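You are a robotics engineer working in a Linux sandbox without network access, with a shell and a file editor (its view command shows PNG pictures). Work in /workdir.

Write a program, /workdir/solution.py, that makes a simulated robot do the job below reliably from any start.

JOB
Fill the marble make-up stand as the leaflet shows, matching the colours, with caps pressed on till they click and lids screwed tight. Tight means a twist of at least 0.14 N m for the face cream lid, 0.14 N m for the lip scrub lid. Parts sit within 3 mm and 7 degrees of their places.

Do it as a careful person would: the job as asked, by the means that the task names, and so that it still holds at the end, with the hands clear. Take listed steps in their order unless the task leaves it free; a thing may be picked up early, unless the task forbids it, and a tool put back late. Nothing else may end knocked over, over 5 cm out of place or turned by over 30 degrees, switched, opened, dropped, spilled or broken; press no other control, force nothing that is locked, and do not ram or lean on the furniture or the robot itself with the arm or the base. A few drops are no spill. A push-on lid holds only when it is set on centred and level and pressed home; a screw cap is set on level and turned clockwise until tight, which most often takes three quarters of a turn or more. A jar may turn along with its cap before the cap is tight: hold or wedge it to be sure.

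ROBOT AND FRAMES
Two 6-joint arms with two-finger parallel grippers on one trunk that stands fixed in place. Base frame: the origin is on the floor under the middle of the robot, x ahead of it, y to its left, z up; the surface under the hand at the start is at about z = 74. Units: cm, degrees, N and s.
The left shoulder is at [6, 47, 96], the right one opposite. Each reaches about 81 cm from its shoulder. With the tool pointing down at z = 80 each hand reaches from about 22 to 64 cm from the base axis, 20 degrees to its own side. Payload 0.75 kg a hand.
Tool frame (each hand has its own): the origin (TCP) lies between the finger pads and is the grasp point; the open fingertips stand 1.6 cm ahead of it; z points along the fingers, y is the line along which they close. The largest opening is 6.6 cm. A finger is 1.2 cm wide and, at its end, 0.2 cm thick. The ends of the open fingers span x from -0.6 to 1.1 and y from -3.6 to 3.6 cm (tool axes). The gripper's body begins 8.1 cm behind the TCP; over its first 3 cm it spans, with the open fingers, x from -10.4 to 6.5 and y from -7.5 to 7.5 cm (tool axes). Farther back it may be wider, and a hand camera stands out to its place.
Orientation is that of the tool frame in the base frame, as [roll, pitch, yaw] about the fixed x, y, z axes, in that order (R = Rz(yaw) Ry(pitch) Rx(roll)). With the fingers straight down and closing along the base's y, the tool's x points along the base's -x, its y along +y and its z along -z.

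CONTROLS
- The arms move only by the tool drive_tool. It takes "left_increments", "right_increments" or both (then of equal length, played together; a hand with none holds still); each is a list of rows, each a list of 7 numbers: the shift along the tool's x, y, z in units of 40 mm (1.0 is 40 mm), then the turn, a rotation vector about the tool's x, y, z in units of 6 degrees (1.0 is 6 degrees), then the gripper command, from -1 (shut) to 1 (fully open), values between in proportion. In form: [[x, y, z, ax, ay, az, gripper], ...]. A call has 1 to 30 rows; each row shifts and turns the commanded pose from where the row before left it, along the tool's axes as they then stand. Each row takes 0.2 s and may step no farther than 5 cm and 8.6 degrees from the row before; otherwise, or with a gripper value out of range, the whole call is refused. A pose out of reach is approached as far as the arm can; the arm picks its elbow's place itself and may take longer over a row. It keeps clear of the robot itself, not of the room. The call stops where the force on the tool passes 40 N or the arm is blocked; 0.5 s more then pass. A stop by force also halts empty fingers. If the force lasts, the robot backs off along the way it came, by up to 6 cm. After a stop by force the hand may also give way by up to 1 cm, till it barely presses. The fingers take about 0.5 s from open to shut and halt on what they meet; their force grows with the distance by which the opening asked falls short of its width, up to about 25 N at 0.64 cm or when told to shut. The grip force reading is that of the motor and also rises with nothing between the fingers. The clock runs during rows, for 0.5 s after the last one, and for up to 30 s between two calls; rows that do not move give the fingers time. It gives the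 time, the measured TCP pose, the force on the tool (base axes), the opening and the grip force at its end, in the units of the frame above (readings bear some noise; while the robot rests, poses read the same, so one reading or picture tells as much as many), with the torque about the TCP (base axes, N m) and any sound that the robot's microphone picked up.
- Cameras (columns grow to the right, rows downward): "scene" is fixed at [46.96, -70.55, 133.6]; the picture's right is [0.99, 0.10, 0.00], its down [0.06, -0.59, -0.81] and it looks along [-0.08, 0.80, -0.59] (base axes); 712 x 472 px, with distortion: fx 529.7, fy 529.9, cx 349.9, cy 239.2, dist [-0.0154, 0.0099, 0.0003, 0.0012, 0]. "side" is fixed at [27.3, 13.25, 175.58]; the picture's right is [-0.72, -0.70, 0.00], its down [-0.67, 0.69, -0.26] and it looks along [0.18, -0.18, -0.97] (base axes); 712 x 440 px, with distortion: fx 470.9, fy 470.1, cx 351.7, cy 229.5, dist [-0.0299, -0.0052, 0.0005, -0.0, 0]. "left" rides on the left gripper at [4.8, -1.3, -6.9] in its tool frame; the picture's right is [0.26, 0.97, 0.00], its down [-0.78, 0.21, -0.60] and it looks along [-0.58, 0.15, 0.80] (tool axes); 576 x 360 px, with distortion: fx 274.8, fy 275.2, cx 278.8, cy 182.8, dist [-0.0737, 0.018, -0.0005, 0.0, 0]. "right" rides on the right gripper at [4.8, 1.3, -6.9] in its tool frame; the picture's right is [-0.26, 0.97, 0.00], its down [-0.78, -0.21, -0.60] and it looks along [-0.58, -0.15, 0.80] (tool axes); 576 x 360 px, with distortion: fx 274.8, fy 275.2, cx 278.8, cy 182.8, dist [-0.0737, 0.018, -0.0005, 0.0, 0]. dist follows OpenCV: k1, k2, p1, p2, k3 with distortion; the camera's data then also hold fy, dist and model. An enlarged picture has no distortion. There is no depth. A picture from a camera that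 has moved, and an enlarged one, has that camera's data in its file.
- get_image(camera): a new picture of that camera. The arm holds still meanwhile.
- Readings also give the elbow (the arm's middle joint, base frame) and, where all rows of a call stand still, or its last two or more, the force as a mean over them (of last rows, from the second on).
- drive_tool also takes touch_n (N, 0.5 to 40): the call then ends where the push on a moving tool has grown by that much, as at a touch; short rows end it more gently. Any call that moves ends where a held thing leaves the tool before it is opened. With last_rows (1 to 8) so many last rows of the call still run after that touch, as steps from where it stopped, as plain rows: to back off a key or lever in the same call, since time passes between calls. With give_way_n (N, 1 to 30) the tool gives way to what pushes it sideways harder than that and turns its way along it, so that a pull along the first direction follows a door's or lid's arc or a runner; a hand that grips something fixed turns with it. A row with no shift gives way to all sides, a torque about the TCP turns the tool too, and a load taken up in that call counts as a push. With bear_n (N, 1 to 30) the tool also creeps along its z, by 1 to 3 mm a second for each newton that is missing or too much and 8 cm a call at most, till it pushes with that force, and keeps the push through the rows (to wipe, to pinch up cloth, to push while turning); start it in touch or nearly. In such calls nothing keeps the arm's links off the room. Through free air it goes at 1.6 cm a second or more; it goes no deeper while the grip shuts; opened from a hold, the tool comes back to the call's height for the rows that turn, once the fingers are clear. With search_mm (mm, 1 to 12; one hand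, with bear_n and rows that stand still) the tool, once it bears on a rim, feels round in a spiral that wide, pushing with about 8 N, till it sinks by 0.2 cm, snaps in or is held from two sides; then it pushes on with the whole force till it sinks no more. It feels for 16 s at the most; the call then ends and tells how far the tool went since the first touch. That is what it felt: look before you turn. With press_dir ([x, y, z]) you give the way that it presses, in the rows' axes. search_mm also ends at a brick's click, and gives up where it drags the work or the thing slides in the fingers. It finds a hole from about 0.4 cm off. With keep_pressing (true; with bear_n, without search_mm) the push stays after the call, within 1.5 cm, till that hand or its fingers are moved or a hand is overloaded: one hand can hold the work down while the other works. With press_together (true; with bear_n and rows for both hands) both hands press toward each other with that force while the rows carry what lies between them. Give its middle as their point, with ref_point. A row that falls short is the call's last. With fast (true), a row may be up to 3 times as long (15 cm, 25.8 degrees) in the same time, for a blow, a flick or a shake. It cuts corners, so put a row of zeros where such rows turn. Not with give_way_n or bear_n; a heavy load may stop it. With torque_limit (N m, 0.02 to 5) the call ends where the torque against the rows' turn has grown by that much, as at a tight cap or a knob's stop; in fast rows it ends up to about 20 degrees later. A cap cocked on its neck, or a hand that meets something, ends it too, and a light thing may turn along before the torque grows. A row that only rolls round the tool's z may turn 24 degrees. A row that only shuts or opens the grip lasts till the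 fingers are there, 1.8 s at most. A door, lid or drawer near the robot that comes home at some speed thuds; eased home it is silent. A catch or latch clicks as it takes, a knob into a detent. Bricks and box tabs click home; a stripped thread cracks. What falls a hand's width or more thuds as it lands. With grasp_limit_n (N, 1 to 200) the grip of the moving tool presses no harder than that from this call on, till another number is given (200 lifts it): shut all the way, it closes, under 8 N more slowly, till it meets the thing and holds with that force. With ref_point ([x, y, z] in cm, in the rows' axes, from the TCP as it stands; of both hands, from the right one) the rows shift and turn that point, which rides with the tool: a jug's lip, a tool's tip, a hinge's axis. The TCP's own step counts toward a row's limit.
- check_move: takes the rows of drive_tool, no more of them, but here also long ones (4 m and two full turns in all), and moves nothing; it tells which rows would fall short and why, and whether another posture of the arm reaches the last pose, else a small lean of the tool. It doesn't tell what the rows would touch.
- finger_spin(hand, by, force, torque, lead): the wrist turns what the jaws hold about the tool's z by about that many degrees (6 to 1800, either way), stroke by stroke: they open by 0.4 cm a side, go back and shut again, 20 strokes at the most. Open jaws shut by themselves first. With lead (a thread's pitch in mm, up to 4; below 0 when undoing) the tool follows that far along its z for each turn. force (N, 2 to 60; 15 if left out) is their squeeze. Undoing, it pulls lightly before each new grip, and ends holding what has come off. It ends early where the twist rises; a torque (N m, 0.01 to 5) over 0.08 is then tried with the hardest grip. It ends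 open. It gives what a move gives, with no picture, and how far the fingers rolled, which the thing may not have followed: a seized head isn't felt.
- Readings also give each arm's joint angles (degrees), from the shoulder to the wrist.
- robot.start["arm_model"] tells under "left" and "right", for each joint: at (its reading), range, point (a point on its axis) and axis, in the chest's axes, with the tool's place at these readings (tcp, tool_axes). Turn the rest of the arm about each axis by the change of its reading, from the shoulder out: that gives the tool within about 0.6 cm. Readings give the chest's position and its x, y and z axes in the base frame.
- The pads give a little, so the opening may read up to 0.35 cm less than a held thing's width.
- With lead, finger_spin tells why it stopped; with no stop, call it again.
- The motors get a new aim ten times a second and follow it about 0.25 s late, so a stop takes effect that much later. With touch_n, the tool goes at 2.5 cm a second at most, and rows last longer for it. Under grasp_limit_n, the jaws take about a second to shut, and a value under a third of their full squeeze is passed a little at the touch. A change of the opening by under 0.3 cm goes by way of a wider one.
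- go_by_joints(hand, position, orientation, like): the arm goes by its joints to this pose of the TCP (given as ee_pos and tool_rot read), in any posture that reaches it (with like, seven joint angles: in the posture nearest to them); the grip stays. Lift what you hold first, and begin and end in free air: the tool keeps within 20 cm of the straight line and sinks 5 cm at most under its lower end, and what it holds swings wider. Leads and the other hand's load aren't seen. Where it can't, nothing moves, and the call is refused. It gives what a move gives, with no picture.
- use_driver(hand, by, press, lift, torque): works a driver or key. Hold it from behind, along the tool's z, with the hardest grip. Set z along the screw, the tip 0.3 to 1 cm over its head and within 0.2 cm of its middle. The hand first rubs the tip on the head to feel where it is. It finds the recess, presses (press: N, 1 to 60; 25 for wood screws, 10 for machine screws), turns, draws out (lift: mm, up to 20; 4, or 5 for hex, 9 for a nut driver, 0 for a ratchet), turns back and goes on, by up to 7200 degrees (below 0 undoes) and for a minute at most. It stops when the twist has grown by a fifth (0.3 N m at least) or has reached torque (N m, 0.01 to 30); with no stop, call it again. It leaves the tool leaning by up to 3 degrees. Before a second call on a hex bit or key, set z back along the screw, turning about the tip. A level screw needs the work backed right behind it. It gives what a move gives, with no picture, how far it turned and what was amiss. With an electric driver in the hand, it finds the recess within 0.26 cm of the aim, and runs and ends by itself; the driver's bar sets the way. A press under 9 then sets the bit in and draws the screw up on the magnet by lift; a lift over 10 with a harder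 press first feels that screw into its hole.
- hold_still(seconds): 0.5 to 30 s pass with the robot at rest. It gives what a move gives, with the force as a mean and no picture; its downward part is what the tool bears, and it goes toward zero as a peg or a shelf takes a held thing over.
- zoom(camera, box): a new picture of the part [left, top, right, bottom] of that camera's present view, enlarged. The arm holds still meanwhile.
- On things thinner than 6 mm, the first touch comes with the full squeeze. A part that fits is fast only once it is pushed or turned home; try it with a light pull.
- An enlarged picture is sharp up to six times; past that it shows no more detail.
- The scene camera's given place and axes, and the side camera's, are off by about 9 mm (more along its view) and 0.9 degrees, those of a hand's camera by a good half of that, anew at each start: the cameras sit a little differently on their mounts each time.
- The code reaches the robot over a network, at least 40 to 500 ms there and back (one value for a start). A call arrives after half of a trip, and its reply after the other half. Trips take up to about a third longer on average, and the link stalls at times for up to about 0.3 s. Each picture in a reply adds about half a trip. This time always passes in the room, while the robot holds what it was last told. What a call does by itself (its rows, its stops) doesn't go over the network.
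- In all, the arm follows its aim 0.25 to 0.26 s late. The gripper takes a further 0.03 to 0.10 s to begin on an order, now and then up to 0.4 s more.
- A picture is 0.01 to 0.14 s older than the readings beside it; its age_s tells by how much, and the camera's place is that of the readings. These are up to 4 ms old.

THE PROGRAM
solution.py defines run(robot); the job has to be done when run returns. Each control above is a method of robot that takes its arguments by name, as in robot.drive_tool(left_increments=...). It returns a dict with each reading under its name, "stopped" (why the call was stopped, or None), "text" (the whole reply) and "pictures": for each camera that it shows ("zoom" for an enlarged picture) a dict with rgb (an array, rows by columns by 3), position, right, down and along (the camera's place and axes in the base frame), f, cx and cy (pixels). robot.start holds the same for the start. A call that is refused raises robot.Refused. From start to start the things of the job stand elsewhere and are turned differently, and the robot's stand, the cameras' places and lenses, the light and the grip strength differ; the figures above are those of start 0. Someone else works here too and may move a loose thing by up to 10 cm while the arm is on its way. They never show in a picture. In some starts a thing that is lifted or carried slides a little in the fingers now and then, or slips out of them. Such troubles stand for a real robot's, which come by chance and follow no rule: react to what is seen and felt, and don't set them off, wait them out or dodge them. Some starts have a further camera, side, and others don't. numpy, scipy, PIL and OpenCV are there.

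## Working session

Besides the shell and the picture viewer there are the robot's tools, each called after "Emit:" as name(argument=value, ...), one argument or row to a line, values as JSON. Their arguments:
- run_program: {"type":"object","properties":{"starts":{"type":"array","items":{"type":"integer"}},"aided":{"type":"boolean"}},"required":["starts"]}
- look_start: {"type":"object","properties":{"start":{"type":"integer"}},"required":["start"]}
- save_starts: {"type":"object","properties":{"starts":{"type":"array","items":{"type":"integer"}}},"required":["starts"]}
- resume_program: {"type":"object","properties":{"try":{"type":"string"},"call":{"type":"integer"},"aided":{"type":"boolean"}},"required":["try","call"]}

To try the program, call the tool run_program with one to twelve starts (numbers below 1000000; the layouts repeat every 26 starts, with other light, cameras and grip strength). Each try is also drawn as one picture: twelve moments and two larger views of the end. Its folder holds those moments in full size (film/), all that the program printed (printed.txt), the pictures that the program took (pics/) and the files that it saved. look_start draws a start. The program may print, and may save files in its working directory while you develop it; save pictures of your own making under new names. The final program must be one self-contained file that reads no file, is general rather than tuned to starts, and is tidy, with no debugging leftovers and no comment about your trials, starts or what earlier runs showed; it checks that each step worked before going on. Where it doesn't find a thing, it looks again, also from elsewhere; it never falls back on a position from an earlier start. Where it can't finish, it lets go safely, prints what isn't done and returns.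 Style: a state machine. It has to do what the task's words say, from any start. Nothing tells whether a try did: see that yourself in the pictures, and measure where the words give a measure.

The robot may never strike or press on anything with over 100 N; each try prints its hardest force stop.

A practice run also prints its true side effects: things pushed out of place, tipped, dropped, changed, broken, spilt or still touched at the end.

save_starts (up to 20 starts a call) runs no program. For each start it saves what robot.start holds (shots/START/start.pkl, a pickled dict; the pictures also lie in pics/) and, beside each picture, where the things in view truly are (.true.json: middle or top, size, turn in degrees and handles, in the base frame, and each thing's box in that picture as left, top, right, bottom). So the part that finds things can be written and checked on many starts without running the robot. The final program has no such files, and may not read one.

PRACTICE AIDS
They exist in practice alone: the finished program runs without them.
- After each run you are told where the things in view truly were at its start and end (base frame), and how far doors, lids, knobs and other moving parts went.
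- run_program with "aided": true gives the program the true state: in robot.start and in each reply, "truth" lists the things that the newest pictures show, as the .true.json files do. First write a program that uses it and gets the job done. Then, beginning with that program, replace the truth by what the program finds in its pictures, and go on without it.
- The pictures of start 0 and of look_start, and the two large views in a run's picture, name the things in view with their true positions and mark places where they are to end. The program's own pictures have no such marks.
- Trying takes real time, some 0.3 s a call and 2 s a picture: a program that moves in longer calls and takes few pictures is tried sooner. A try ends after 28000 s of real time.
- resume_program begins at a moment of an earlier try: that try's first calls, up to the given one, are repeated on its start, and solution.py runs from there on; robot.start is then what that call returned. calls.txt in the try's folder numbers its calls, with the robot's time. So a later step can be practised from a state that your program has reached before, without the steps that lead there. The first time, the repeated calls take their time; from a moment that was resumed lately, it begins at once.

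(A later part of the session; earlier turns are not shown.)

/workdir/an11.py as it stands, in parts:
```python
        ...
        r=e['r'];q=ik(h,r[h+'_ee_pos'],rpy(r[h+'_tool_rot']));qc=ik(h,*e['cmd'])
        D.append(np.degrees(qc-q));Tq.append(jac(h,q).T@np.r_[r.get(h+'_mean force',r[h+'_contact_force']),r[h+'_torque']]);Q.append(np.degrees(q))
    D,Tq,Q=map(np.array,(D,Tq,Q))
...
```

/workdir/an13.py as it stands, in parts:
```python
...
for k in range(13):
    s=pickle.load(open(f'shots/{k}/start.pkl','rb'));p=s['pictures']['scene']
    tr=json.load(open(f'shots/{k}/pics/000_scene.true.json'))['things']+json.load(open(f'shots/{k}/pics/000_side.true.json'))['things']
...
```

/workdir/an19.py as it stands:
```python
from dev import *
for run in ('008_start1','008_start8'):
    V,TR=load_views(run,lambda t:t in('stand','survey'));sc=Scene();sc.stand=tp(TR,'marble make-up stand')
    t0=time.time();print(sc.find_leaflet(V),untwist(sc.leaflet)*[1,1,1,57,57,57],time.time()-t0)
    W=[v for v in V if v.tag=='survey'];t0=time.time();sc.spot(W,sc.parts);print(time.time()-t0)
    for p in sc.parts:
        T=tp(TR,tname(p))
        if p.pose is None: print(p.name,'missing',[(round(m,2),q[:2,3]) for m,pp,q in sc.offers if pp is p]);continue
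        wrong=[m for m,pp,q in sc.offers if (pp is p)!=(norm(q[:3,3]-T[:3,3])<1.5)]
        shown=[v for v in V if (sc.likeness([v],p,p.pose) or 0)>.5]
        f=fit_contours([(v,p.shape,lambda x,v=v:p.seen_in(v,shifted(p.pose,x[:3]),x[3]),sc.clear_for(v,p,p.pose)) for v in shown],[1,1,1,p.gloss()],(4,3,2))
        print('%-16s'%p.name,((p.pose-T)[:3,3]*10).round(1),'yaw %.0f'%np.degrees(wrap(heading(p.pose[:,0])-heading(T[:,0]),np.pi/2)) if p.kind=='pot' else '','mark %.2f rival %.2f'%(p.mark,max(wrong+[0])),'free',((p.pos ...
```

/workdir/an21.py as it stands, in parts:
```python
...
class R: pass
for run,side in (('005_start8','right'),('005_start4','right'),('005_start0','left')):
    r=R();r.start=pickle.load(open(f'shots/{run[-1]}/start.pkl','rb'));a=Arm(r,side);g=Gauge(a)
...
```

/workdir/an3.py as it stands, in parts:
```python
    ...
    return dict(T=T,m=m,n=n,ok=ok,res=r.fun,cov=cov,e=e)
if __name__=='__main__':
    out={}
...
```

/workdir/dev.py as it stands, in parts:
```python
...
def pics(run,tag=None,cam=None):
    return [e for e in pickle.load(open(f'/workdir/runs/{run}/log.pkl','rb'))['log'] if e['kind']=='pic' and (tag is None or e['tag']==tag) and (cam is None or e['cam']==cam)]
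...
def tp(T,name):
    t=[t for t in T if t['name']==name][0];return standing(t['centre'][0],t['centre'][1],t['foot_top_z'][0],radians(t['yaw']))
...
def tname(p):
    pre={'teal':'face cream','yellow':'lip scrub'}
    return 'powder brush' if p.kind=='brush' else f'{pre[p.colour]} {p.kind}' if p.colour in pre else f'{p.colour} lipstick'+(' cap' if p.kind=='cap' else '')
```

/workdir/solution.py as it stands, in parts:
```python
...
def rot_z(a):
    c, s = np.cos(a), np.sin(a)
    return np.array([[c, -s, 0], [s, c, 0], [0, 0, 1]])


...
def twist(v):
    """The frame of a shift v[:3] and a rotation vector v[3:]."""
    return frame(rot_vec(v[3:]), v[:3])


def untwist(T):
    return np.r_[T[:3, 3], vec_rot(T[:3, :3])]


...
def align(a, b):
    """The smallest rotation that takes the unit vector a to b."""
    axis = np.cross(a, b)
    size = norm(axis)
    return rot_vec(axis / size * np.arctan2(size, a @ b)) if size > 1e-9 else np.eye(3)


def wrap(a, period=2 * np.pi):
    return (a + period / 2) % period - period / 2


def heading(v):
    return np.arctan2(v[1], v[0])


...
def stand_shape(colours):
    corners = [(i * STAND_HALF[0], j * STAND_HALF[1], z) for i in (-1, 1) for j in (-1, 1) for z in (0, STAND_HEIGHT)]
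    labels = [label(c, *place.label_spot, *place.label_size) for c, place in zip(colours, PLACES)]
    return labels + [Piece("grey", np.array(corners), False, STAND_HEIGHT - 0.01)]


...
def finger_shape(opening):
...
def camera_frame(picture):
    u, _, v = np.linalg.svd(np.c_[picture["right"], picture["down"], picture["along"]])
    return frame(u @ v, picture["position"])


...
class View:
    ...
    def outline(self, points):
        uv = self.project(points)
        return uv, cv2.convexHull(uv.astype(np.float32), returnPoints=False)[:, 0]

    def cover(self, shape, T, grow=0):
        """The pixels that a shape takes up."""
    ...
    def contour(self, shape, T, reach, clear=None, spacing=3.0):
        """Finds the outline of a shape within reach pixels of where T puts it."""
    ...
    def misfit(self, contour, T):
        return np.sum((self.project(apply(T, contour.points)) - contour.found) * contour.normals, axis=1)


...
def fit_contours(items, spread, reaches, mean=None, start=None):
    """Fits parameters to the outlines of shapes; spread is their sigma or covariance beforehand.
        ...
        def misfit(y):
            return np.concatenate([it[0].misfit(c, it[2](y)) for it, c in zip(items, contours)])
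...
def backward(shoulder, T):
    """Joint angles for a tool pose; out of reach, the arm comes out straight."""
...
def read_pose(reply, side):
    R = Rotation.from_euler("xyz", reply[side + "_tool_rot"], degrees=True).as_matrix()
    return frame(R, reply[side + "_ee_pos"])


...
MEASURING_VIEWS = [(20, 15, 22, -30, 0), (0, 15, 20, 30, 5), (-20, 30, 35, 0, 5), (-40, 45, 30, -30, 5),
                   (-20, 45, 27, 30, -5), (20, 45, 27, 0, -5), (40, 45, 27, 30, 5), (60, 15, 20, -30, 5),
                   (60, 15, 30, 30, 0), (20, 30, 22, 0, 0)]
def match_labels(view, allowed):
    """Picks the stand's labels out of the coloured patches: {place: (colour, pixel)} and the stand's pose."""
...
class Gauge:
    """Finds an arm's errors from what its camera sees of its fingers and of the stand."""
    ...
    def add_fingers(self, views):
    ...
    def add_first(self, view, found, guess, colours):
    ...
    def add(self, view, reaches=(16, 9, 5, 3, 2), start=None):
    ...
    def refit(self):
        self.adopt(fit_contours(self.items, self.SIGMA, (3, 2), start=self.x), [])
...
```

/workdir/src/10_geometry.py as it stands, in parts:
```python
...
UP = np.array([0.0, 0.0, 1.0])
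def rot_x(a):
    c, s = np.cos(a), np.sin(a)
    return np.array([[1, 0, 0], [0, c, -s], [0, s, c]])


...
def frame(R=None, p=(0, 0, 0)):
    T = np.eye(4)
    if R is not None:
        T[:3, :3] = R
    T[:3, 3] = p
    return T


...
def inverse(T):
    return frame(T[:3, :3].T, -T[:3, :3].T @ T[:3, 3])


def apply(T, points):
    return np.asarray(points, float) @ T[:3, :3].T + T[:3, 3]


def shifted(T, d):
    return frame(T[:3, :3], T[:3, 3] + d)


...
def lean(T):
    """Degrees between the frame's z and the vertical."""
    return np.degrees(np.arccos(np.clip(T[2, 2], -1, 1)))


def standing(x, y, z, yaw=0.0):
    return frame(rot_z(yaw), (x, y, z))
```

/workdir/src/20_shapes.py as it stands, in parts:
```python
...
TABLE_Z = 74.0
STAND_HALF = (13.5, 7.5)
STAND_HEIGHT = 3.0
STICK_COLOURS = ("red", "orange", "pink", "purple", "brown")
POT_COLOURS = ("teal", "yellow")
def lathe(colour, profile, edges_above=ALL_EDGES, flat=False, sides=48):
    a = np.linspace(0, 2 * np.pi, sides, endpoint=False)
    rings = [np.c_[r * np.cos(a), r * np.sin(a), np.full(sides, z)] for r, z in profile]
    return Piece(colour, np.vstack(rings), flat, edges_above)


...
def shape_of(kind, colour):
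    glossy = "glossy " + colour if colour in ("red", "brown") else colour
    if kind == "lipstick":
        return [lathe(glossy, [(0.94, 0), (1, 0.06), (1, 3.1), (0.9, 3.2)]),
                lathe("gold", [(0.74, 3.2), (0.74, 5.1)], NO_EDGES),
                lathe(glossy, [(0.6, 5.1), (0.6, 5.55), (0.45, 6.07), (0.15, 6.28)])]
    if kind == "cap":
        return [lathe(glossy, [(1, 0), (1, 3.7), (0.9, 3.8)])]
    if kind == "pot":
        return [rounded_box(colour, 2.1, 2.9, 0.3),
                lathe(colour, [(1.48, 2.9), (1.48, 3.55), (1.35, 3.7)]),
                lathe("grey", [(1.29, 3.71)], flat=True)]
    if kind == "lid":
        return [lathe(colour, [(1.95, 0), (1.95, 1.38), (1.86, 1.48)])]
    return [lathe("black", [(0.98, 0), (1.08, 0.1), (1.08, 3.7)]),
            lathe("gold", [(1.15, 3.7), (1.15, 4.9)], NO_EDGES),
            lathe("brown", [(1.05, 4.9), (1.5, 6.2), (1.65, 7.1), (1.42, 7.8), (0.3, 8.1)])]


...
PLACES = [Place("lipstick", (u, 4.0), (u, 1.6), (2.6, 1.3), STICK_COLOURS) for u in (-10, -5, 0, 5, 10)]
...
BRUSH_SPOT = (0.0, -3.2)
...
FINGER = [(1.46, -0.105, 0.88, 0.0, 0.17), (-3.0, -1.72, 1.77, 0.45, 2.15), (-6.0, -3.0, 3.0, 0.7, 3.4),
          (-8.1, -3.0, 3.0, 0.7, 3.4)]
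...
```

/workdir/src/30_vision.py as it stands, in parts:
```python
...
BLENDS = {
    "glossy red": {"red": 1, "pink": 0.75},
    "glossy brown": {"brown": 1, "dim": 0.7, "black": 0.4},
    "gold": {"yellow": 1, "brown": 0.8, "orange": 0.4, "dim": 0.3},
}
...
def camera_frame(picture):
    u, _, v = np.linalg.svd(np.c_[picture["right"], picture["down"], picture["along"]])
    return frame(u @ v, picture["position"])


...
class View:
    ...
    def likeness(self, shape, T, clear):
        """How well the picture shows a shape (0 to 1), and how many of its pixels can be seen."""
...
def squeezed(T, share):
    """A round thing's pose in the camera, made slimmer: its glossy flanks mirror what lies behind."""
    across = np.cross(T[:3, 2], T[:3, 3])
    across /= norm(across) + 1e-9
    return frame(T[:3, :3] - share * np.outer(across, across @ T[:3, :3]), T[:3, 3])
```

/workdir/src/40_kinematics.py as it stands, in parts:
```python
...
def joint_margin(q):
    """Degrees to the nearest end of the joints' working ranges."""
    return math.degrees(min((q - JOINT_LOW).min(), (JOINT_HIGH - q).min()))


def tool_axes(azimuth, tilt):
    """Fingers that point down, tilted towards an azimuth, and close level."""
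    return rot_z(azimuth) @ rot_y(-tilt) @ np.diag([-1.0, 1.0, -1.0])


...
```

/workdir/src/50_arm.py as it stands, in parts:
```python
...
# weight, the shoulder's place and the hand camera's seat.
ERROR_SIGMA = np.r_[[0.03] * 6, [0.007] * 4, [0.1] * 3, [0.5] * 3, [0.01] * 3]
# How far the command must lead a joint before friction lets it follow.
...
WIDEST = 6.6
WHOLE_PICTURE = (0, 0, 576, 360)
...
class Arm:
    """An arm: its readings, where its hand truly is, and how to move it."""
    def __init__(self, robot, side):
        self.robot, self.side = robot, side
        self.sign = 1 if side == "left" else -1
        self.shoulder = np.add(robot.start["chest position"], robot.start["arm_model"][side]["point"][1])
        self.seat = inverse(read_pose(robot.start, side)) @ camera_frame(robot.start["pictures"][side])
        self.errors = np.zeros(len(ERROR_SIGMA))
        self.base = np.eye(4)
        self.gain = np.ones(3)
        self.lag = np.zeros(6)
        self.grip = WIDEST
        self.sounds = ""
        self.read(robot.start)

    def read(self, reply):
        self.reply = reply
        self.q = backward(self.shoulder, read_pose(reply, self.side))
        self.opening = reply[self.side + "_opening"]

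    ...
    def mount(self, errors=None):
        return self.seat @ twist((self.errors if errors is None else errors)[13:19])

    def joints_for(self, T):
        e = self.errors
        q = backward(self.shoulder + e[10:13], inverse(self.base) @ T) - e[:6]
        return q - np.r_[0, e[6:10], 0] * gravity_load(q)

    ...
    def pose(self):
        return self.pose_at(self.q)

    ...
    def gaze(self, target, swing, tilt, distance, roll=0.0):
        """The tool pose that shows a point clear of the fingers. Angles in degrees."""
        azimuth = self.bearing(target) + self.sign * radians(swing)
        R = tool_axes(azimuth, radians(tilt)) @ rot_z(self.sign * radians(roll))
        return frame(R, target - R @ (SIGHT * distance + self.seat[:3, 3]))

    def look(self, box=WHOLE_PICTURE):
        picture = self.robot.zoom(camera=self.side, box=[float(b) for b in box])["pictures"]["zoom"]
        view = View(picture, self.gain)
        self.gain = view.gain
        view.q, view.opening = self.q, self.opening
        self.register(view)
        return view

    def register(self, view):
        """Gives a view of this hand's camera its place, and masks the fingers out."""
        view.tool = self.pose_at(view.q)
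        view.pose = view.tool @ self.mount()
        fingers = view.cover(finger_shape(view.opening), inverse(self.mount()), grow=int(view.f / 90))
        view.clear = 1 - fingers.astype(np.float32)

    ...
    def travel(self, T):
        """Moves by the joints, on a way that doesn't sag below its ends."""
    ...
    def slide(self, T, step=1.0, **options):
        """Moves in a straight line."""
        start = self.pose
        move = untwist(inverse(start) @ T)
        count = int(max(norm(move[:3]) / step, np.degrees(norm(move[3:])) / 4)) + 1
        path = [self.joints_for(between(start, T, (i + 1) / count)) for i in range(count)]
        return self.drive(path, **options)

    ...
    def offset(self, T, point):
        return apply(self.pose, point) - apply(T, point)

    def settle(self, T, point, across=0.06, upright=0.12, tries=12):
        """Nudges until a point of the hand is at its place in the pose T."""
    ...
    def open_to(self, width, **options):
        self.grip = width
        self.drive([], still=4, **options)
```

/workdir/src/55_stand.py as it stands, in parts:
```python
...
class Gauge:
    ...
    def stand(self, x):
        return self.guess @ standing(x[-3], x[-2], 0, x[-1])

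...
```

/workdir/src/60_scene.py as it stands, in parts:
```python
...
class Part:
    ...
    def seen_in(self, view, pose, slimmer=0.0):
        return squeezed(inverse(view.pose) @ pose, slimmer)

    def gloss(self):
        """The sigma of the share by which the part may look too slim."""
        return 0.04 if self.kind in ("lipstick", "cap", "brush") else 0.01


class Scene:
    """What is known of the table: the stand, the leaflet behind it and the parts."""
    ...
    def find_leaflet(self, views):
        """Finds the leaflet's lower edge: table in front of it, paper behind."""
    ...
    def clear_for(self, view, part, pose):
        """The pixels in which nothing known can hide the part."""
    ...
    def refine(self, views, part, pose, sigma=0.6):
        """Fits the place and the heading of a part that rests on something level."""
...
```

```bash
cd /workdir; python3 - <<'E'
from dev import *
e=pics('005_start0','stand','left')[0];print(list(e['pic']['right']),list(e['pic']['position']))
s=open('src/30_vision.py').read()
a=s.index('    "glossy red"');b=s.index('    "gold": {')
s=s[:a]+'''    "glossy red": {"red": 1, "pink": 0.75, "yellow": -1},
    "glossy orange": {"orange": 1, "brown": 0.7, "yellow": -1},
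    "glossy pink": {"pink": 1, "yellow": -1},
    "glossy purple": {"purple": 1, "yellow": -1},
    "glossy brown": {"brown": 1, "dim": 0.7, "black": 0.5, "yellow": -1},
'''+s[b:]
open('src/30_vision.py','w').write(s)
s=open('src/20_shapes.py').read()
s=s.replace('''"glossy " + colour if colour in ("red", "brown") else colour''','"glossy " + colour').replace("lathe(glossy, [(0.6, 5.1), (0.6, 5.55)","lathe(colour, [(0.58, 5.3), (0.58, 5.55)").replace("(0.74, 5.1)]","(0.74, 5.2)]")
open('src/20_shapes.py','w').write(s)
E
python3 an19.py | cut -c1-70
cat > src/70_plan.py <<'E'


# ------------------------------------------------------------------ planning

PAD = np.array([0.3, 0.0, 0.8])     # the middle between the fingertips, in the tool frame
TRAVEL_Z = TABLE_Z + 11.0           # a carried part's foot is lifted this high
PLATFORM_X, PLATFORM_Z = 23.0, 84.0
TILTS = range(0, 61, 5)


def box_points(xs, ys, zs, spacing):
    axes = [np.linspace(a, b, int((b - a) / spacing) + 2) for a, b in (xs, ys, zs)]
    return np.array(list(itertools.product(*axes)))


def hand_points(arm, opening):
    """Points on the hand, and how much room each of them needs."""
    points = []
    for z in (1.46, 0.8, 0, -1, -2, -3, -4.5, -6, -7.5):
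        x0, x1, y0, y1 = (np.interp(-z, [-f[0] for f in FINGER], [f[k] for f in FINGER]) for k in range(1, 5))
        points += [(x, side * (opening / 2 + y), z) for side in (1, -1)
                   for x, y in ((x0, y0), (x1, y0), (x0, y1), (x1, y1), ((x0 + x1) / 2, y1))]
    camera = -1.3 * arm.sign
    points = np.vstack([points, box_points((-2.2, 2.2), (-7.5, 7.5), (-11, -8.1), 2.3),
                        box_points((3.6, 6.5), (camera - 2.2, camera + 2.2), (-9.5, -6.3), 2.3),
                        box_points((-10.4, -5.5), (-2.4, 2.4), (-14.5, -9.5), 2.6),
                        box_points((-3.5, 3.5), (-3, 3), (-19, -12), 4)])
    return points, np.minimum(0.1 + 0.06 * (1.46 - points[:, 2]), 0.7)


class Obstacles:
    """What the hand must keep off, with the parts as upright cylinders."""

    def __init__(self, scene, without=()):
        self.to_stand, self.to_leaflet = inverse(scene.stand), inverse(scene.leaflet)
        posts = [(0, 0, 0, 0)]
        for part in scene.parts:
            if part.pose is not None and part not in without:
                posts += self.posts_of(part)
        self.posts = np.array(posts)

    @staticmethod
    def posts_of(part):
        size, T = part.size, part.pose
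        if lean(T) > 20:
            return [(*p[:2], size.radius, p[2] + size.radius)
                    for p in apply(T, np.outer([0.15, 0.5, 0.85], UP * size.height))]
        if part.kind == "pot":
            corners = apply(T, [(x, y, 2.9) for x in (-1.1, 1.1) for y in (-1.1, 1.1)])
            return [(x, y, 1.3, z) for x, y, z in corners] + [(*T[:2, 3], 1.5, T[2, 3] + size.height)]
        return [(*T[:2, 3], size.radius, T[2, 3] + size.height)]

    def room(self, points, needs):
        """The least room that the points have to spare: above the table and the stand, and from all else."""
        local = apply(self.to_stand, points)
        beside = (np.abs(local[:, :2]) - STAND_HALF).max(axis=1) - 0.25
        floor = np.minimum(local[:, 2], np.maximum(beside, local[:, 2] - STAND_HEIGHT))
        across = norm(points[:, None, :2] - self.posts[:, :2], axis=2) - self.posts[:, 2] - 0.2
        posts = np.maximum(across, points[:, 2:] - self.posts[:, 3] - 0.1).min(axis=1)
        u, v, z = apply(self.to_leaflet, points).T
        leaflet = np.maximum(np.abs(u) - LEAFLET_HALF - 2, z * np.sin(LEAFLET_LEAN) - v * np.cos(LEAFLET_LEAN) - 0.5)
        platform = np.maximum(points[:, 0] - PLATFORM_X, points[:, 2] - PLATFORM_Z)
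        return (floor - needs).min(), (np.minimum(posts, np.minimum(leaflet, platform)) - needs).min()


Hold = namedtuple("Hold", "cost tool")
Leg = namedtuple("Leg", "cost arm tilt pick put goal")


def grasp(part, pose, turn, tilt):
    """The tool's pose for holding a part, turned and tilted against the part's axis."""
    R = pose[:3, :3] @ tool_axes(turn, radians(tilt))
    return frame(R, apply(pose, UP * part.size.grip_height) - R @ PAD)


def lifted(part, pose, tool):
    """The tool's pose straight above, at the height for carrying."""
    low = apply(pose, np.vstack([piece.points for piece in part.shape]))[:, 2].min()
    return shifted(tool, UP * max(TRAVEL_Z - low, 4.5))


def hold_cost(arm, obstacles, hand, tool, rise):
    """How awkward a pose of the hand is; None where it can't be had."""
    q = arm.joints_for(tool)
    margin = joint_margin(q)
    if margin < 0 or arm.margin(shifted(tool, UP * rise)) < -8:
        return None
    floor, room = obstacles.room(apply(tool, hand[0]), hand[1])
    if floor < 0 or room < 0:
        return None
    return 4 * np.exp(-room / 0.7) + 2 * np.exp(-margin / 10) + (q[3] / 1.2) ** 2 + (q[5] / 2.2) ** 2


def holds(arm, obstacles, part, pose, tilts=TILTS):
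    """For each tilt against the part's axis, the best way to hold the part in this pose."""
    hand = hand_points(arm, part.size.opening)
    first = grasp(part, pose, 0, 0)
    rise = lifted(part, pose, first)[2, 3] - first[2, 3]
    best = {}
    for tilt in tilts:
        for turn in radians(range(0, 360, 90 if part.kind == "pot" else 10)):
            tool = grasp(part, pose, turn, tilt)
            cost = hold_cost(arm, obstacles, hand, tool, rise)
            if cost is not None:
                cost += (lean(tool @ frame(rot_x(np.pi))) / 45) ** 2
                if tilt not in best or cost < best[tilt].cost:
                    best[tilt] = Hold(cost, tool)
    return best


def best_leg(arms, picks, puts, goal):
    legs = [Leg(picks[arm][t].cost + puts[arm][t].cost, arm, t, picks[arm][t].tool, puts[arm][t].tool, goal)
            for arm in arms for t in picks[arm] if t in puts[arm]]
    return min(legs, key=lambda leg: leg.cost, default=None)


def free_spots(scene, obstacles, count=3):
    """Places on the table, within both arms' reach, that have the most room around them."""
    points = np.array([(x, y, TABLE_Z) for x in np.arange(33, 47, 1.5) for y in np.arange(-15, 16, 1.5)])
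    room = (norm(points[:, None, :2] - obstacles.posts[:, :2], axis=2) - obstacles.posts[:, 2]).min(axis=1)
    room = np.minimum(room, (np.abs(apply(obstacles.to_stand, points)[:, :2]) - STAND_HALF).max(axis=1) + 1)
    merit = np.minimum(room, 8) - 0.2 * np.hypot(points[:, 0] - 37, points[:, 1])
    spots = []
    for k in np.argsort(-merit):
        if len(spots) < count and room[k] > 4 and all(norm(points[k] - s) > 4 for s in spots):
            spots.append(points[k])
    return spots


def plan(arms, scene, part, goal, base=None):
    """The first leg of the best way to bring a part to its goal, where it is to sit on base."""
    obstacles = Obstacles(scene, (part,))
    picks = {arm: holds(arm, obstacles, part, part.pose) for arm in arms}
    puts = {arm: holds(arm, Obstacles(scene, (part, base)), part, goal) for arm in arms}
    best = best_leg(arms, picks, puts, goal)
    if best and best.cost < 6:
        return best
    for spot in free_spots(scene, obstacles):
        for yaw in radians([0, 30, 60] if part.kind == "pot" else [0]):
            halt = standing(*spot, yaw)
            there = {arm: holds(arm, obstacles, part, halt) for arm in arms}
            first, second = best_leg(arms, picks, there, halt), best_leg(arms, there, puts, goal)
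            if first and second and (best is None or first.cost + second.cost + 1 < best.cost):
                best = first._replace(cost=first.cost + second.cost + 1)
    return best
E
cat > an22.py <<'E'
from dev import *
class R: pass
LEAF={0:(70.2,10.6,-75),1:(68,15,-92.5),2:(71.7,1,-87),3:(73.4,1,-87),4:(72.8,11.5,-76),5:(70.1,8.6,-85),6:(74.6,0,-83),7:(73.5,8.8,-91),8:(73,9,-85),9:(70.2,14,-81),10:(76.4,5.7,-88),11:(75.9,12.5,-94),12:(70.4,14,-86)}
def layout(k):
    r=R();r.start=pickle.load(open(f'shots/{k}/start.pkl','rb'));arms=[Arm(r,h) for h in('left','right')]
    TR=sum((json.load(open(f))['things'] for f in glob.glob(f'shots/{k}/pics/*.true.json')),[])
    sc=Scene();sc.stand=tp(TR,'marble make-up stand');sc.leaflet=standing(*LEAF[k][:2],74,radians(LEAF[k][2]))
    for p in sc.parts:
        try: p.pose=tp(TR,tname(p))
        except IndexError: pass
    return arms,sc
def goal_of(sc,p):
    if p.kind=='brush': return sc.stand@standing(*BRUSH_SPOT,1.2),None
    u,v=PLACES[(STICK_COLOURS+POT_COLOURS).index(p.colour)].spot
    z={'lipstick':1.2,'cap':4.4,'pot':1.8,'lid':4.8}[p.kind];base={'cap':'lipstick','lid':'pot'}.get(p.kind)
    return sc.stand@standing(u,v,z),base and sc.part(base,p.colour)
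if __name__=='__main__':
  for k in range(13):
    arms,sc=layout(k);t0=time.time();out=[]
    for p in sc.parts:
        goal,base=goal_of(sc,p);txt=p.colour[:3]+p.kind[:3]+':'
        for n in range(3):
            if p.pose is None: txt+='?';break
            leg=plan(arms,sc,p,goal,base)
            if leg is None: txt+='NONE';break
            txt+=f'{leg.arm.side[0]}{leg.tilt}'+(f'({leg.cost:.0f})' if leg.goal is goal else '>');p.pose=leg.goal
            if leg.goal is goal: break
        p.pose=goal;out.append(txt)
    print(k,' '.join(out),round(time.time()-t0))
E
python3 an22.py
```

```text
[np.float64(0.0855), np.float64(0.9848), np.float64(-0.1513)] [np.float64(39.6), np.float64(7.96), np.float64(88.92)]
True [ 68.    15.    74.    -0.    -0.   -92.52] 1.798424243927002
3.787985324859619
red lipstick     [0.3 0.4 0.9]  mark 0.70 rival 0.45 free [0.3 0.4 0.3
orange lipstick  [1.3 0.8 0. ]  mark 0.66 rival 0.66 free [0.9 0.4 1.2
pink lipstick    [-0.1  0.5  0.8]  mark 0.66 rival 0.59 free [0.3 0.  
purple lipstick  [0.5 0.1 0.7]  mark 0.70 rival 0.47 free [ 0.9  0.  -
brown lipstick   [0.4 0.8 0.3]  mark 0.72 rival 0.54 free [-0.  -0.4  
red cap          [-0.3  0.5  1.2]  mark 0.85 rival 0.45 free [-0.6  0.
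orange cap       [ 0.1 -0.1  0.9]  mark 0.81 rival 0.66 free [0.1 0.1 
pink cap         [-0.1  0.3  0.9]  mark 0.84 rival 0.59 free [-0.1  0.
purple cap       [ 0.2 -0.4  0.4]  mark 0.89 rival 0.47 free [ 0.2 -0.
brown cap        [0.2 0.2 0.6]  mark 0.71 rival 0.53 free [0.  0.5 0.2
teal pot         [ 0.9  1.2 -0.4] yaw 1 mark 0.79 rival 0.51 free [ 1.
yellow pot       [ 0.  -0.2 -0.2] yaw 0 mark 0.83 rival 0.60 free [-0.
teal lid         [ 0.4 -0.6  0.1]  mark 0.93 rival 0.51 free [ 0.5 -0.
yellow lid       [0.4 0.5 0.9]  mark 0.91 rival 0.60 free [0.  0.4 0.1
brush            [0.2 0.3 0.6]  mark 0.72 rival 0.54 free [ 0.  -0.   
True [ 73.     9.    74.     0.     0.   -84.56] 1.8642055988311768
3.5945627689361572
red lipstick     [-0.1 -1.8  0.5]  mark 0.70 rival 0.49 free [-0.7 -2.
orange lipstick  [-0.5 -1.   0.5]  mark 0.74 rival 0.52 free [-0.6 -0.
pink lipstick    [ 0.1 -1.2  0.6]  mark 0.72 rival 0.52 free [-0.3 -1.
purple lipstick  [-0.3 -1.8  0.5]  mark 0.72 rival 0.51 free [-0.8 -2.
brown lipstick   [-0.4 -0.5  0.1]  mark 0.71 rival 0.51 free [-0.6 -0.
red cap          [ 1.3 -2.   0. ]  mark 0.88 rival 0.49 free [ 1.3 -1.
orange cap       [ 2.8 -1.3  1. ]  mark 0.80 rival 0.52 free [ 2.5 -1.
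pink cap         [ 2.9 -1.   1.3]  mark 0.83 rival 0.52 free [ 2.9 -1.
purple cap       [ 2.9 -1.1  0.6]  mark 0.78 rival 0.51 free [ 2.5 -1.
brown cap        [ 3.  -1.1  0.3]  mark 0.66 rival 0.51 free [ 1.6 -0.
teal pot         [4.3 2.7 1.1] yaw 2 mark 0.74 rival 0.56 free [ 4.3  
yellow pot       [-0.2 -0.2 -0.6] yaw 1 mark 0.86 rival 0.58 free [-0.
teal lid         [-0.8 -0.1 -0.3]  mark 0.94 rival 0.56 free [ 0.1  0.
yellow lid       [4.8 2.3 0.1]  mark 0.85 rival 0.58 free [ 4.   1.2 -
brush            [1.7 1.5 1.2]  mark 0.68 rival 0.21 free [1.3 0.8 0.5
0 redlip:l10(1) oralip:l15(3) pinlip:l30(5) purlip:l5>r35(4) brolip:l0>r25(2) redcap:r20>l15(1) oracap:r5>l20(2) pincap:r0>l20(3) purcap:r35(5) brocap:r25(2) teapot:NONE yelpot:l30(4) tealid:l10(1) yellid:r15(1) brobru:r30(2) 21
1 redlip:l10(1) oralip:l15(4) pinlip:l30(5) purlip:l5>r35(4) brolip:l0>r25(2) redcap:r15>l20(1) oracap:r10>l20(3) pincap:l40(6) purcap:r35(5) brocap:r25(2) teapot:r20>l10(1) yelpot:l25(3) tealid:l15(1) yellid:r20(2) brobru:r35(3) 18
2 redlip:l20(2) oralip:l25(5) pinlip:r40(4) purlip:l5>r25(2) brolip:l5>r20(1) redcap:r0>l20(2) oracap:l35(4) pincap:r35(5) purcap:r20(3) brocap:r15(1) teapot:r20>l10(1) yelpot:l25(2) tealid:l10(1) yellid:r25(2) brobru:r55(8) 20
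3 redlip:l15(2) oralip:l20(4) pinlip:l35(6) purlip:l5>r45(6) brolip:l15>r35(4) redcap:r10>l20(1) oracap:l35(5) pincap:r5>l30(5) purcap:r45(8) brocap:r35(4) teapot:r20>l15(1) yelpot:l15>r30(4) tealid:l25(2) yellid:r25(2) brobru:r45(4) 33
4 redlip:l15(2) oralip:l25(5) pinlip:l35(5) purlip:l10>r25(2) brolip:l5>r20(1) redcap:r5>l20(2) oracap:l30(4) pincap:r35(5) purcap:r20(3) brocap:r20(1) teapot:r25>l10(1) yelpot:l25(3) tealid:l10(1) yellid:r25(2) brobru:r45(5) 23
5 redlip:l20(2) oralip:l25(4) pinlip:l30(5) purlip:l35(5) brolip:l0>r25(2) redcap:r20>l20(2) oracap:r10>l25(3) pincap:r10>l25(4) purcap:r30(4) brocap:r20(2) teapot:r25>l10(1) yelpot:l20(2) tealid:l15(1) yellid:r20(2) brobru:r40(4) 23
6 redlip:l15(1) oralip:l20(3) pinlip:l25(6) purlip:l5>r35(4) brolip:l0>r30(3) redcap:r5>l20(1) oracap:r10>l20(3) pincap:r10>l25(4) purcap:r35(6) brocap:r30(3) teapot:r20>l10(1) yelpot:NONE tealid:l15(1) yellid:r20(1) brobru:r45(6) 29
7 redlip:l15(1) oralip:l20(4) pinlip:l35(6) purlip:l50(9) brolip:l5>r40(5) redcap:r10>l20(1) oracap:l30(5) pincap:r10>l25(4) purcap:l35(7) brocap:r40(5) teapot:r20>l10(1) yelpot:l20>r35(5) tealid:l10(1) yellid:r30(3) brobru:r45(4) 30
8 redlip:l20(3) oralip:l30(5) pinlip:l35(5) purlip:l0>r35(4) brolip:l5>r25(3) redcap:l30(3) oracap:r5>l25(4) pincap:r0>l30(5) purcap:r35(6) brocap:r30(4) teapot:r20>l15(1) yelpot:l25(3) tealid:l20(2) yellid:r25(2) brobru:r40(3) 27
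9 redlip:l15(1) oralip:l20(4) pinlip:l25(4) purlip:l30(5) brolip:l35(6) redcap:r10>l15(2) oracap:l25(4) pincap:r0>l25(4) purcap:r25(4) brocap:r20(2) teapot:r20>l10(1) yelpot:l20(1) tealid:l15(1) yellid:r25(2) brobru:r40(3) 19
10 redlip:l20(2) oralip:l30(6) pinlip:l40(6) purlip:l5>r45(5) brolip:l0>r30(3) redcap:r20>l20(3) oracap:l35(5) pincap:r5>l35(6) purcap:r45(8) brocap:r30(3) teapot:r25>l15(1) yelpot:l35(4) tealid:l15(1) yellid:r25(2) brobru:r45(5) 28
11 redlip:l15(2) oralip:l30(5) pinlip:l35(6) purlip:l5>r35(4) brolip:l0>r30(2) redcap:r20>l20(2) oracap:l35(5) pincap:r10>l30(5) purcap:r35(6) brocap:r25(3) teapot:NONE yelpot:l35(4) tealid:l10(1) yellid:r25(2) brobru:r35(3) 21
12 redlip:l15(2) oralip:l25(4) pinlip:l35(5) purlip:l0>r35(4) brolip:l0>r25(3) redcap:r10>l20(2) oracap:l35(4) pincap:r5>l30(5) purcap:r35(6) brocap:r25(2) teapot:r20>l15(1) yelpot:l30(4) tealid:l10(1) yellid:r20(2) brobru:r45(4) 20
```

```bash
cd /workdir; python3 - <<'E'
s=open('src/50_arm.py').read()
s=s.replace("[0.1] * 3, [0.5] * 3, [0.01] * 3]","[0.1] * 3, 0.5, 0.5, 1.0, [0.01] * 3]")
s=s.replace('''        view.q, view.opening = self.q, self.opening
''','''        view.q = backward(self.shoulder, camera_frame(picture) @ inverse(self.seat))
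        view.opening = self.opening
''')
s=s.replace('''    def look(self, box=WHOLE_PICTURE):
''','''    def box_around(self, point, radius):
        """The part of the picture that shows so many cm around a point."""
        local = apply(inverse(self.pose @ self.mount()), point)
        size = np.array(WHOLE_PICTURE[2:]) / 2
        half = size * np.clip(self.focal * radius / local[2] / size[1], 0.2, 1)
        middle = np.clip(self.principal + self.focal * local[:2] / local[2], half, 2 * size - half)
        return (*(middle - half), *(middle + half))

    def look(self, box=WHOLE_PICTURE):
''')
s=s.replace('''        self.seat = inverse(read_pose(robot.start, side)) @ camera_frame(robot.start["pictures"][side])
''','''        picture = robot.start["pictures"][side]
        self.seat = inverse(read_pose(robot.start, side)) @ camera_frame(picture)
        self.focal, self.principal = 0.97 * picture["f"], np.array([picture["cx"], picture["cy"]])
''')
s=s.replace('''    def box_around''','''    def reachable_gaze(self, target, swing, tilt, distance, roll=0.0, lowest=TABLE_Z + 14):
        """The gaze nearest to the one asked for that the arm can take up, high enough over the table."""
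        changes = itertools.product((0, 5, 10, 15, 20, 30, 40), (0, 3, 6, 10, 15), (1, 0.6, 0.3))
        for more_tilt, farther, share in sorted(changes, key=lambda c: c[0] + 2 * c[1] - 30 * c[2]):
            T = self.gaze(target, swing * share, min(tilt + more_tilt, 55), distance + farther, roll)
            if self.margin(T) > 2 and T[2, 3] > lowest:
                return T
        return None

    def box_around''')
open('src/50_arm.py','w').write(s)
E
cat > src/80_job.py <<'E'


# ------------------------------------------------------------------- the job

SURVEY_SPOTS = [(37, 4), (38, 26), (52, 27), (66, 22), (58, 41)]
DEPTH = {"lipstick": 1.8, "pot": 1.2, "brush": 1.8}


class Trouble(Exception):
    """A step didn't work out."""


class Job:
    def __init__(self, robot):
        self.robot = robot
        self.arms = [Arm(robot, side) for side in ("left", "right")]
        self.scene = Scene()

    def other(self, arm):
        return self.arms[1 - self.arms.index(arm)]

    def rest(self, arm):
        T = frame(tool_axes(0, 0), (32, arm.sign * 46, TABLE_Z + 26))
        if norm(arm.pose[:3, 3] - T[:3, 3]) > 4:
            arm.travel(T)

    def measure(self, arm):
        gauge, scene = Gauge(arm), self.scene
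        arm.travel(arm.reachable_gaze(np.array([52, 5, TABLE_Z + STAND_HEIGHT]), 25, 12, 38))
        views = []
        for width in (2.2, WIDEST):
            arm.open_to(width)
            views.append(arm.look())
        gauge.add_fingers(views)
        arm.register(views[1])
        found, guess = match_labels(views[1], [p.colours for p in PLACES])
        scene.colours = STICK_COLOURS + POT_COLOURS
        gauge.add_first(views[1], found, guess, scene.colours)
        for swing, tilt, distance, roll, aside in MEASURING_VIEWS:
            target = apply(gauge.stand(gauge.x), (-aside * arm.sign, -1, STAND_HEIGHT))
            T = arm.reachable_gaze(target, swing, tilt, distance, roll)
            if T is not None:
                arm.travel(T)
                gauge.add(arm.look())
        gauge.refit()
        if scene.stand is None:
            scene.stand = gauge.stand(gauge.x)
        arm.base = scene.stand @ inverse(gauge.stand(gauge.x))
        for view in gauge.views:
            arm.register(view)
        return gauge.views

    def survey(self):
        views, table_views = [], []
        for arm in self.arms:
            self.rest(arm)
        for arm in self.arms:
            views += self.measure(arm)
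            for x, y in SURVEY_SPOTS:
                arm.travel(arm.reachable_gaze(np.array([x, y * arm.sign, TABLE_Z]), 10, 5, 34))
                table_views.append(arm.look())
            self.rest(arm)
        self.scene.find_leaflet(views + table_views)
        self.scene.spot(table_views, self.scene.parts)

    def goal_of(self, part):
        scene = self.scene
        if part.kind == "brush":
            return scene.stand @ standing(*BRUSH_SPOT, STAND_HEIGHT - DEPTH["brush"]), None
        place = PLACES[scene.colours.index(part.colour)]
        if part.kind == place.kind:
            return scene.stand @ standing(*place.spot, STAND_HEIGHT - DEPTH[part.kind]), None
        base = scene.part(place.kind, part.colour)
        return base.pose @ standing(0, 0, {"cap": 3.2, "lid": 2.9}[part.kind]), base

    def grab(self, part, leg):
        arm, size = leg.arm, part.size
        self.rest(self.other(arm))
        arm.grip = size.opening
        arm.travel(lifted(part, part.pose, leg.pick))
        rise = size.height - size.grip_height + 2.3
        arm.slide(shifted(leg.pick, UP * rise))
        view = arm.look(arm.box_around(part.middle(), size.height / 2 + 2.5))
        was = part.pose
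        part.pose = self.scene.refine([view], part, was)
        mark = self.scene.likeness([view], part, part.pose)
        DEBUG.seen(self, arm, view, part, 'close', mark, part.pose[:3, 3] - was[:3, 3])
        tool = part.pose @ inverse(was) @ leg.pick if part.kind == "pot" else shifted(leg.pick, part.pose[:3, 3] - was[:3, 3])
        for height in (rise - 0.5, 1.5, 0.8, 0.4):
            arm.settle(shifted(tool, UP * height), PAD, 0.2, 0.4, 3)
        ok = arm.settle(tool, PAD, 0.09, 0.1)
        DEBUG.say('settled', ok, arm.offset(tool, PAD) * 10)
        arm.open_to(size.grip_width + 0.2)
        arm.open_to(0)
        held = inverse(arm.pose) @ part.pose
        held[1, 3] -= apply(held, UP * size.grip_height)[1]
        DEBUG.state(self, arm, part, 'shut')
        arm.slide(lifted(part, part.pose, tool))
        DEBUG.state(self, arm, part, 'lifted')
        return held

    def watch(self, arm, target):
        """Brings the other hand's camera to look at a point from the side."""
        watcher = self.other(arm)
        busy = apply(arm.pose, hand_points(arm, arm.opening)[0])
        busy = np.vstack([busy + UP * z for z in (0, 5, 10)])
        own = hand_points(watcher, watcher.opening)
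        obstacles = Obstacles(self.scene)
        best = (np.inf, None)
        for swing, tilt, distance in itertools.product(range(-40, 61, 20), (25, 35, 45), (28, 34, 40)):
            T = watcher.gaze(target, swing, tilt, distance)
            points = apply(T, own[0])
            if watcher.margin(T) < 2 or points[:, 2].min() < TRAVEL_Z + 1 or obstacles.room(points, own[1])[1] < 2:
                continue
            if norm(points[::3, None] - busy[::3], axis=2).min() < 6:
                continue
            eye = apply(T, watcher.mount()[:3, 3])
            sight = (eye - target) / norm(eye - target)
            level = sight[:2] / norm(sight[:2])
            cost = 3 * abs(level @ arm.pose[:2, 1] * 0 + level[0] * arm.pose[1, 1] - level[1] * arm.pose[0, 1]) ** 2
            cost += distance / 20 + abs(tilt - 35) / 30 + abs(swing - 10) / 80
            best = min(best, (cost, T), key=lambda b: b[0])
        watcher.travel(best[1])
        return watcher

    def gauge_held(self, arm, watcher, part, held, base, target):
        """Measures, with both cameras, where the part sits in the hand, and where the stand and the base part are."""
        scene = self.scene
        views = [arm.look(), watcher.look(watcher.box_around(target, 7))]
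        tool = views[0].tool
        pad = apply(inverse(held), PAD)

        def pose(x):
            slip = twist(x[3:9])
            return tool @ frame(p=PAD) @ slip @ frame(p=-PAD) @ held

        def shift(x):
            return scene.stand @ standing(x[0], x[1], 0, x[2]) @ inverse(scene.stand)

        def base_pose(x):
            return shift(x) @ base.pose @ twist(np.r_[x[9:11], 0, x[11:13], 0])

        def eye(k, x):
            return twist(x[13 + 8 * k:19 + 8 * k]) @ inverse(views[k].pose)
        sigma = [0.15, 0.15, 0.01, 0.4, 0.05, 0.4, 0.02, 0.12, 0.02, 0.05, 0.05, 0.03, 0.03]
        sigma += ([0.03] * 3 + [0.0015] * 3 + [part.gloss()] * 2) * 2
        hand = views[1].cover(finger_shape(arm.opening), inverse(views[1].pose) @ tool, grow=4)
        stand_items, items = [], []
        for k, view in enumerate(views):
            clear = view.clear * (1 - hand) if k else view.clear
            mine = 1 - view.cover(part.shape, inverse(view.pose) @ tool @ held, grow=5)
            rest = clear * mine
            for other in scene.parts:
                if other is not part and other.pose is not None:
                    rest = rest * (1 - view.cover(other.shape, inverse(view.pose) @ other.pose, grow=4))
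            stand_items.append((view, stand_shape(scene.colours), lambda x, k=k: eye(k, x) @ shift(x) @ scene.stand, rest))
            items.append((view, part.shape, lambda x, k=k: squeezed(eye(k, x) @ pose(x), x[19 + 8 * k]),
                          clear * scene.clear_for(view, part, tool @ held)))
            if base:
                items.append((view, base.shape, lambda x, k=k: squeezed(eye(k, x) @ base_pose(x), x[20 + 8 * k]),
                              clear * mine * scene.clear_for(view, base, base.pose)))
        fit = fit_contours(stand_items + items, sigma, (14, 8, 4, 3))
        DEBUG.held(self, arm, part, views, stand_items + items, fit, pose(fit.x))
        if base:
            base.pose = base_pose(fit.x)
        change = shift(fit.x)
        for other in scene.parts:
            if other.placed and other is not base:
                other.pose = change @ other.pose
        scene.stand = change @ scene.stand
        return inverse(tool) @ pose(fit.x)

    def tool_for(self, part, held, goal, near):
        """The tool pose, close to another, that puts the held part at its goal."""
        now = near @ held
        R = align(now[:3, 2], goal[:3, 2]) @ now[:3, :3]
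        if part.kind == "pot":
            R = rot_z(wrap(heading(goal[:, 0]) - heading(R[:, 0]), np.pi / 2)) @ R
        return frame(R, goal[:3, 3]) @ inverse(held)
E
cat > exp/debug.py <<'E'
import pickle,time
np.set_printoptions(precision=2,suppress=True,linewidth=170)
class Debug:
    def __init__(s): s.n=0;s.off=np.eye(4);s.log=[]
    def tname(s,p):
        pre={'teal':'face cream','yellow':'lip scrub'}
        return 'powder brush' if p.kind=='brush' else f'{pre[p.colour]} {p.kind}' if p.colour in pre else f'{p.colour} lipstick'+(' cap' if p.kind=='cap' else '')
    def truth(s,arm,name):
        t=[t for t in arm.reply.get('truth') or [] if t['name']==name];return t[0] if t else None
    def say(s,*a): print('  ',*a)
    def rel(s,job,arm,part):
        t=s.truth(arm,s.tname(part));S=s.truth(arm,'marble make-up stand')
        if not t or not S: return ''
        return f"true c={t['centre']} z={t['foot_top_z']} tilt={t['tilt']} yaw={t['yaw']} uv={(rot_z(radians(S['yaw'])).T@np.subtract(t['centre'],S['centre']))[:2]} S={S['centre'][:2]},{S['yaw']}"
    def state(s,job,arm,part,tag):
        r=arm.reply;print('  ',tag,'t',r['time_s'],'op',arm.opening,'gf',r[arm.side+'_grip_force'],'F',r[arm.side+'_contact_force'],s.rel(job,arm,part),r['stopped'] or '',[(k,r[k]) for k in r if 'sound' in k or 'micro' in k or 'heard' in k] or '')
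    def draw(s,v,shape,T,im,col=(0,255,0)):
        for p in shape:
            P=apply(T,p.points)
            if P[:,2].min()<.5: continue
            uv,h=v.outline(P); cv2.polylines(im,[np.round(np.clip(uv[h],-1e4,1e4)*16).astype(np.int32)],True,col,1,cv2.LINE_AA,4)
    def image(s,v): return np.clip(v.rgb*1.25,0,255).astype(np.uint8).copy()
    def save(s,ims,tag):
        s.n+=1;h=min(i.shape[0] for i in ims);cv2.imwrite(f'd{s.n:03d}_{tag}.jpg'.replace(' ','_'),np.hstack([i[:h][::-1,::-1] for i in ims])[...,::-1])
    def seen(s,job,arm,v,part,tag,*a):
        im=s.image(v)
        if part.pose is not None: s.draw(v,part.shape,part.seen_in(v,part.pose),im)
        s.save([im],tag+'_'+part.name);print('  ',tag,*a,f'd{s.n}')
    def held(s,job,arm,part,views,items,fit,P):
        ims=[s.image(v) for v in views];sh=[]
        for v,shape,pose,clear in items:
            im=ims[views.index(v)];s.draw(v,shape,pose(fit.x),im);c=v.contour(shape,pose(fit.x),3,clear);sh.append(f'{(np.abs(v.misfit(c,pose(fit.x)))<1.5).sum()}/{c.offered}')
            for p in c.found: cv2.circle(im,tuple(np.round(p).astype(int)),1,(255,0,255),-1)
        s.save(ims,'held_'+part.name);x=fit.x
        print('   held: stand',x[:2]*10,'slip',x[3:6]*10,np.degrees(x[6:9]).round(1),'base',x[9:11]*10,np.degrees(x[11:13]).round(1),*sh,'lean %.1f'%lean(P),f'd{s.n}')
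DEBUG=Debug()
E
cat > exp/e6.py <<'E'
def run(robot):
    job=Job(robot);job.survey();sc=job.scene;print([p.name for p in sc.parts if p.pose is None],untwist(sc.stand),untwist(sc.leaflet))
    for name in (('lipstick','red'),('lipstick','pink'),('pot','yellow'),('brush','brown')):
        part=sc.part(*name);goal,base=job.goal_of(part);leg=plan(job.arms,sc,part,goal,base);arm=leg.arm
        print(part.name,arm.side,leg.tilt,leg.goal is goal)
        if leg.goal is not goal: continue
        held=job.grab(part,leg);D=DEPTH[part.kind]
        T=job.tool_for(part,held,goal,leg.put);arm.travel(lifted(part,goal,T));arm.slide(shifted(T,UP*(D+1.5)))
        w=job.watch(arm,goal[:3,3]+UP*(D+1));DEBUG.state(job,arm,part,'hover')
        held=job.gauge_held(arm,w,part,held,base,goal[:3,3]+UP*(D+1));goal,base=job.goal_of(part)
        T=job.tool_for(part,held,goal,leg.put);foot=held[:3,3]
        for h,ac in((.8,.15),(.4,.06),(.15,.06),(-.1,.1),(-.4,.15)):
            n0=arm.reply['time_s'];ok=arm.settle(shifted(T,UP*(D+h)),foot,ac,.15,8)
            print('   h',h,ok,arm.offset(shifted(T,UP*(D+h)),foot)*10,'lean %.1f'%lean(arm.pose@held),'dt %.0f'%(arm.reply['time_s']-n0))
        DEBUG.state(job,arm,part,'entered')
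        for k in range(12):
            arm.slide(shifted(arm.pose,-UP*.3));r=arm.reply;print('   push',arm.offset(T,foot)*10,r[arm.side+'_contact_force'])
            if r[arm.side+'_contact_force'][2]>14: break
        DEBUG.state(job,arm,part,'pushed');arm.open_to(part.size.opening);DEBUG.state(job,arm,part,'open')
        arm.slide(lifted(part,goal,T));DEBUG.state(job,arm,part,'away');part.pose=goal;part.placed=True
        DEBUG.seen(job,w,w.look(w.box_around(goal[:3,3]+UP*3,6)),part,'after')
        job.rest(w)
    print(arm.reply['text'][:1500])
E
cat src/*.py exp/debug.py exp/e6.py > solution.py; python3 -c "import solution"
```

```text
(no output)
```

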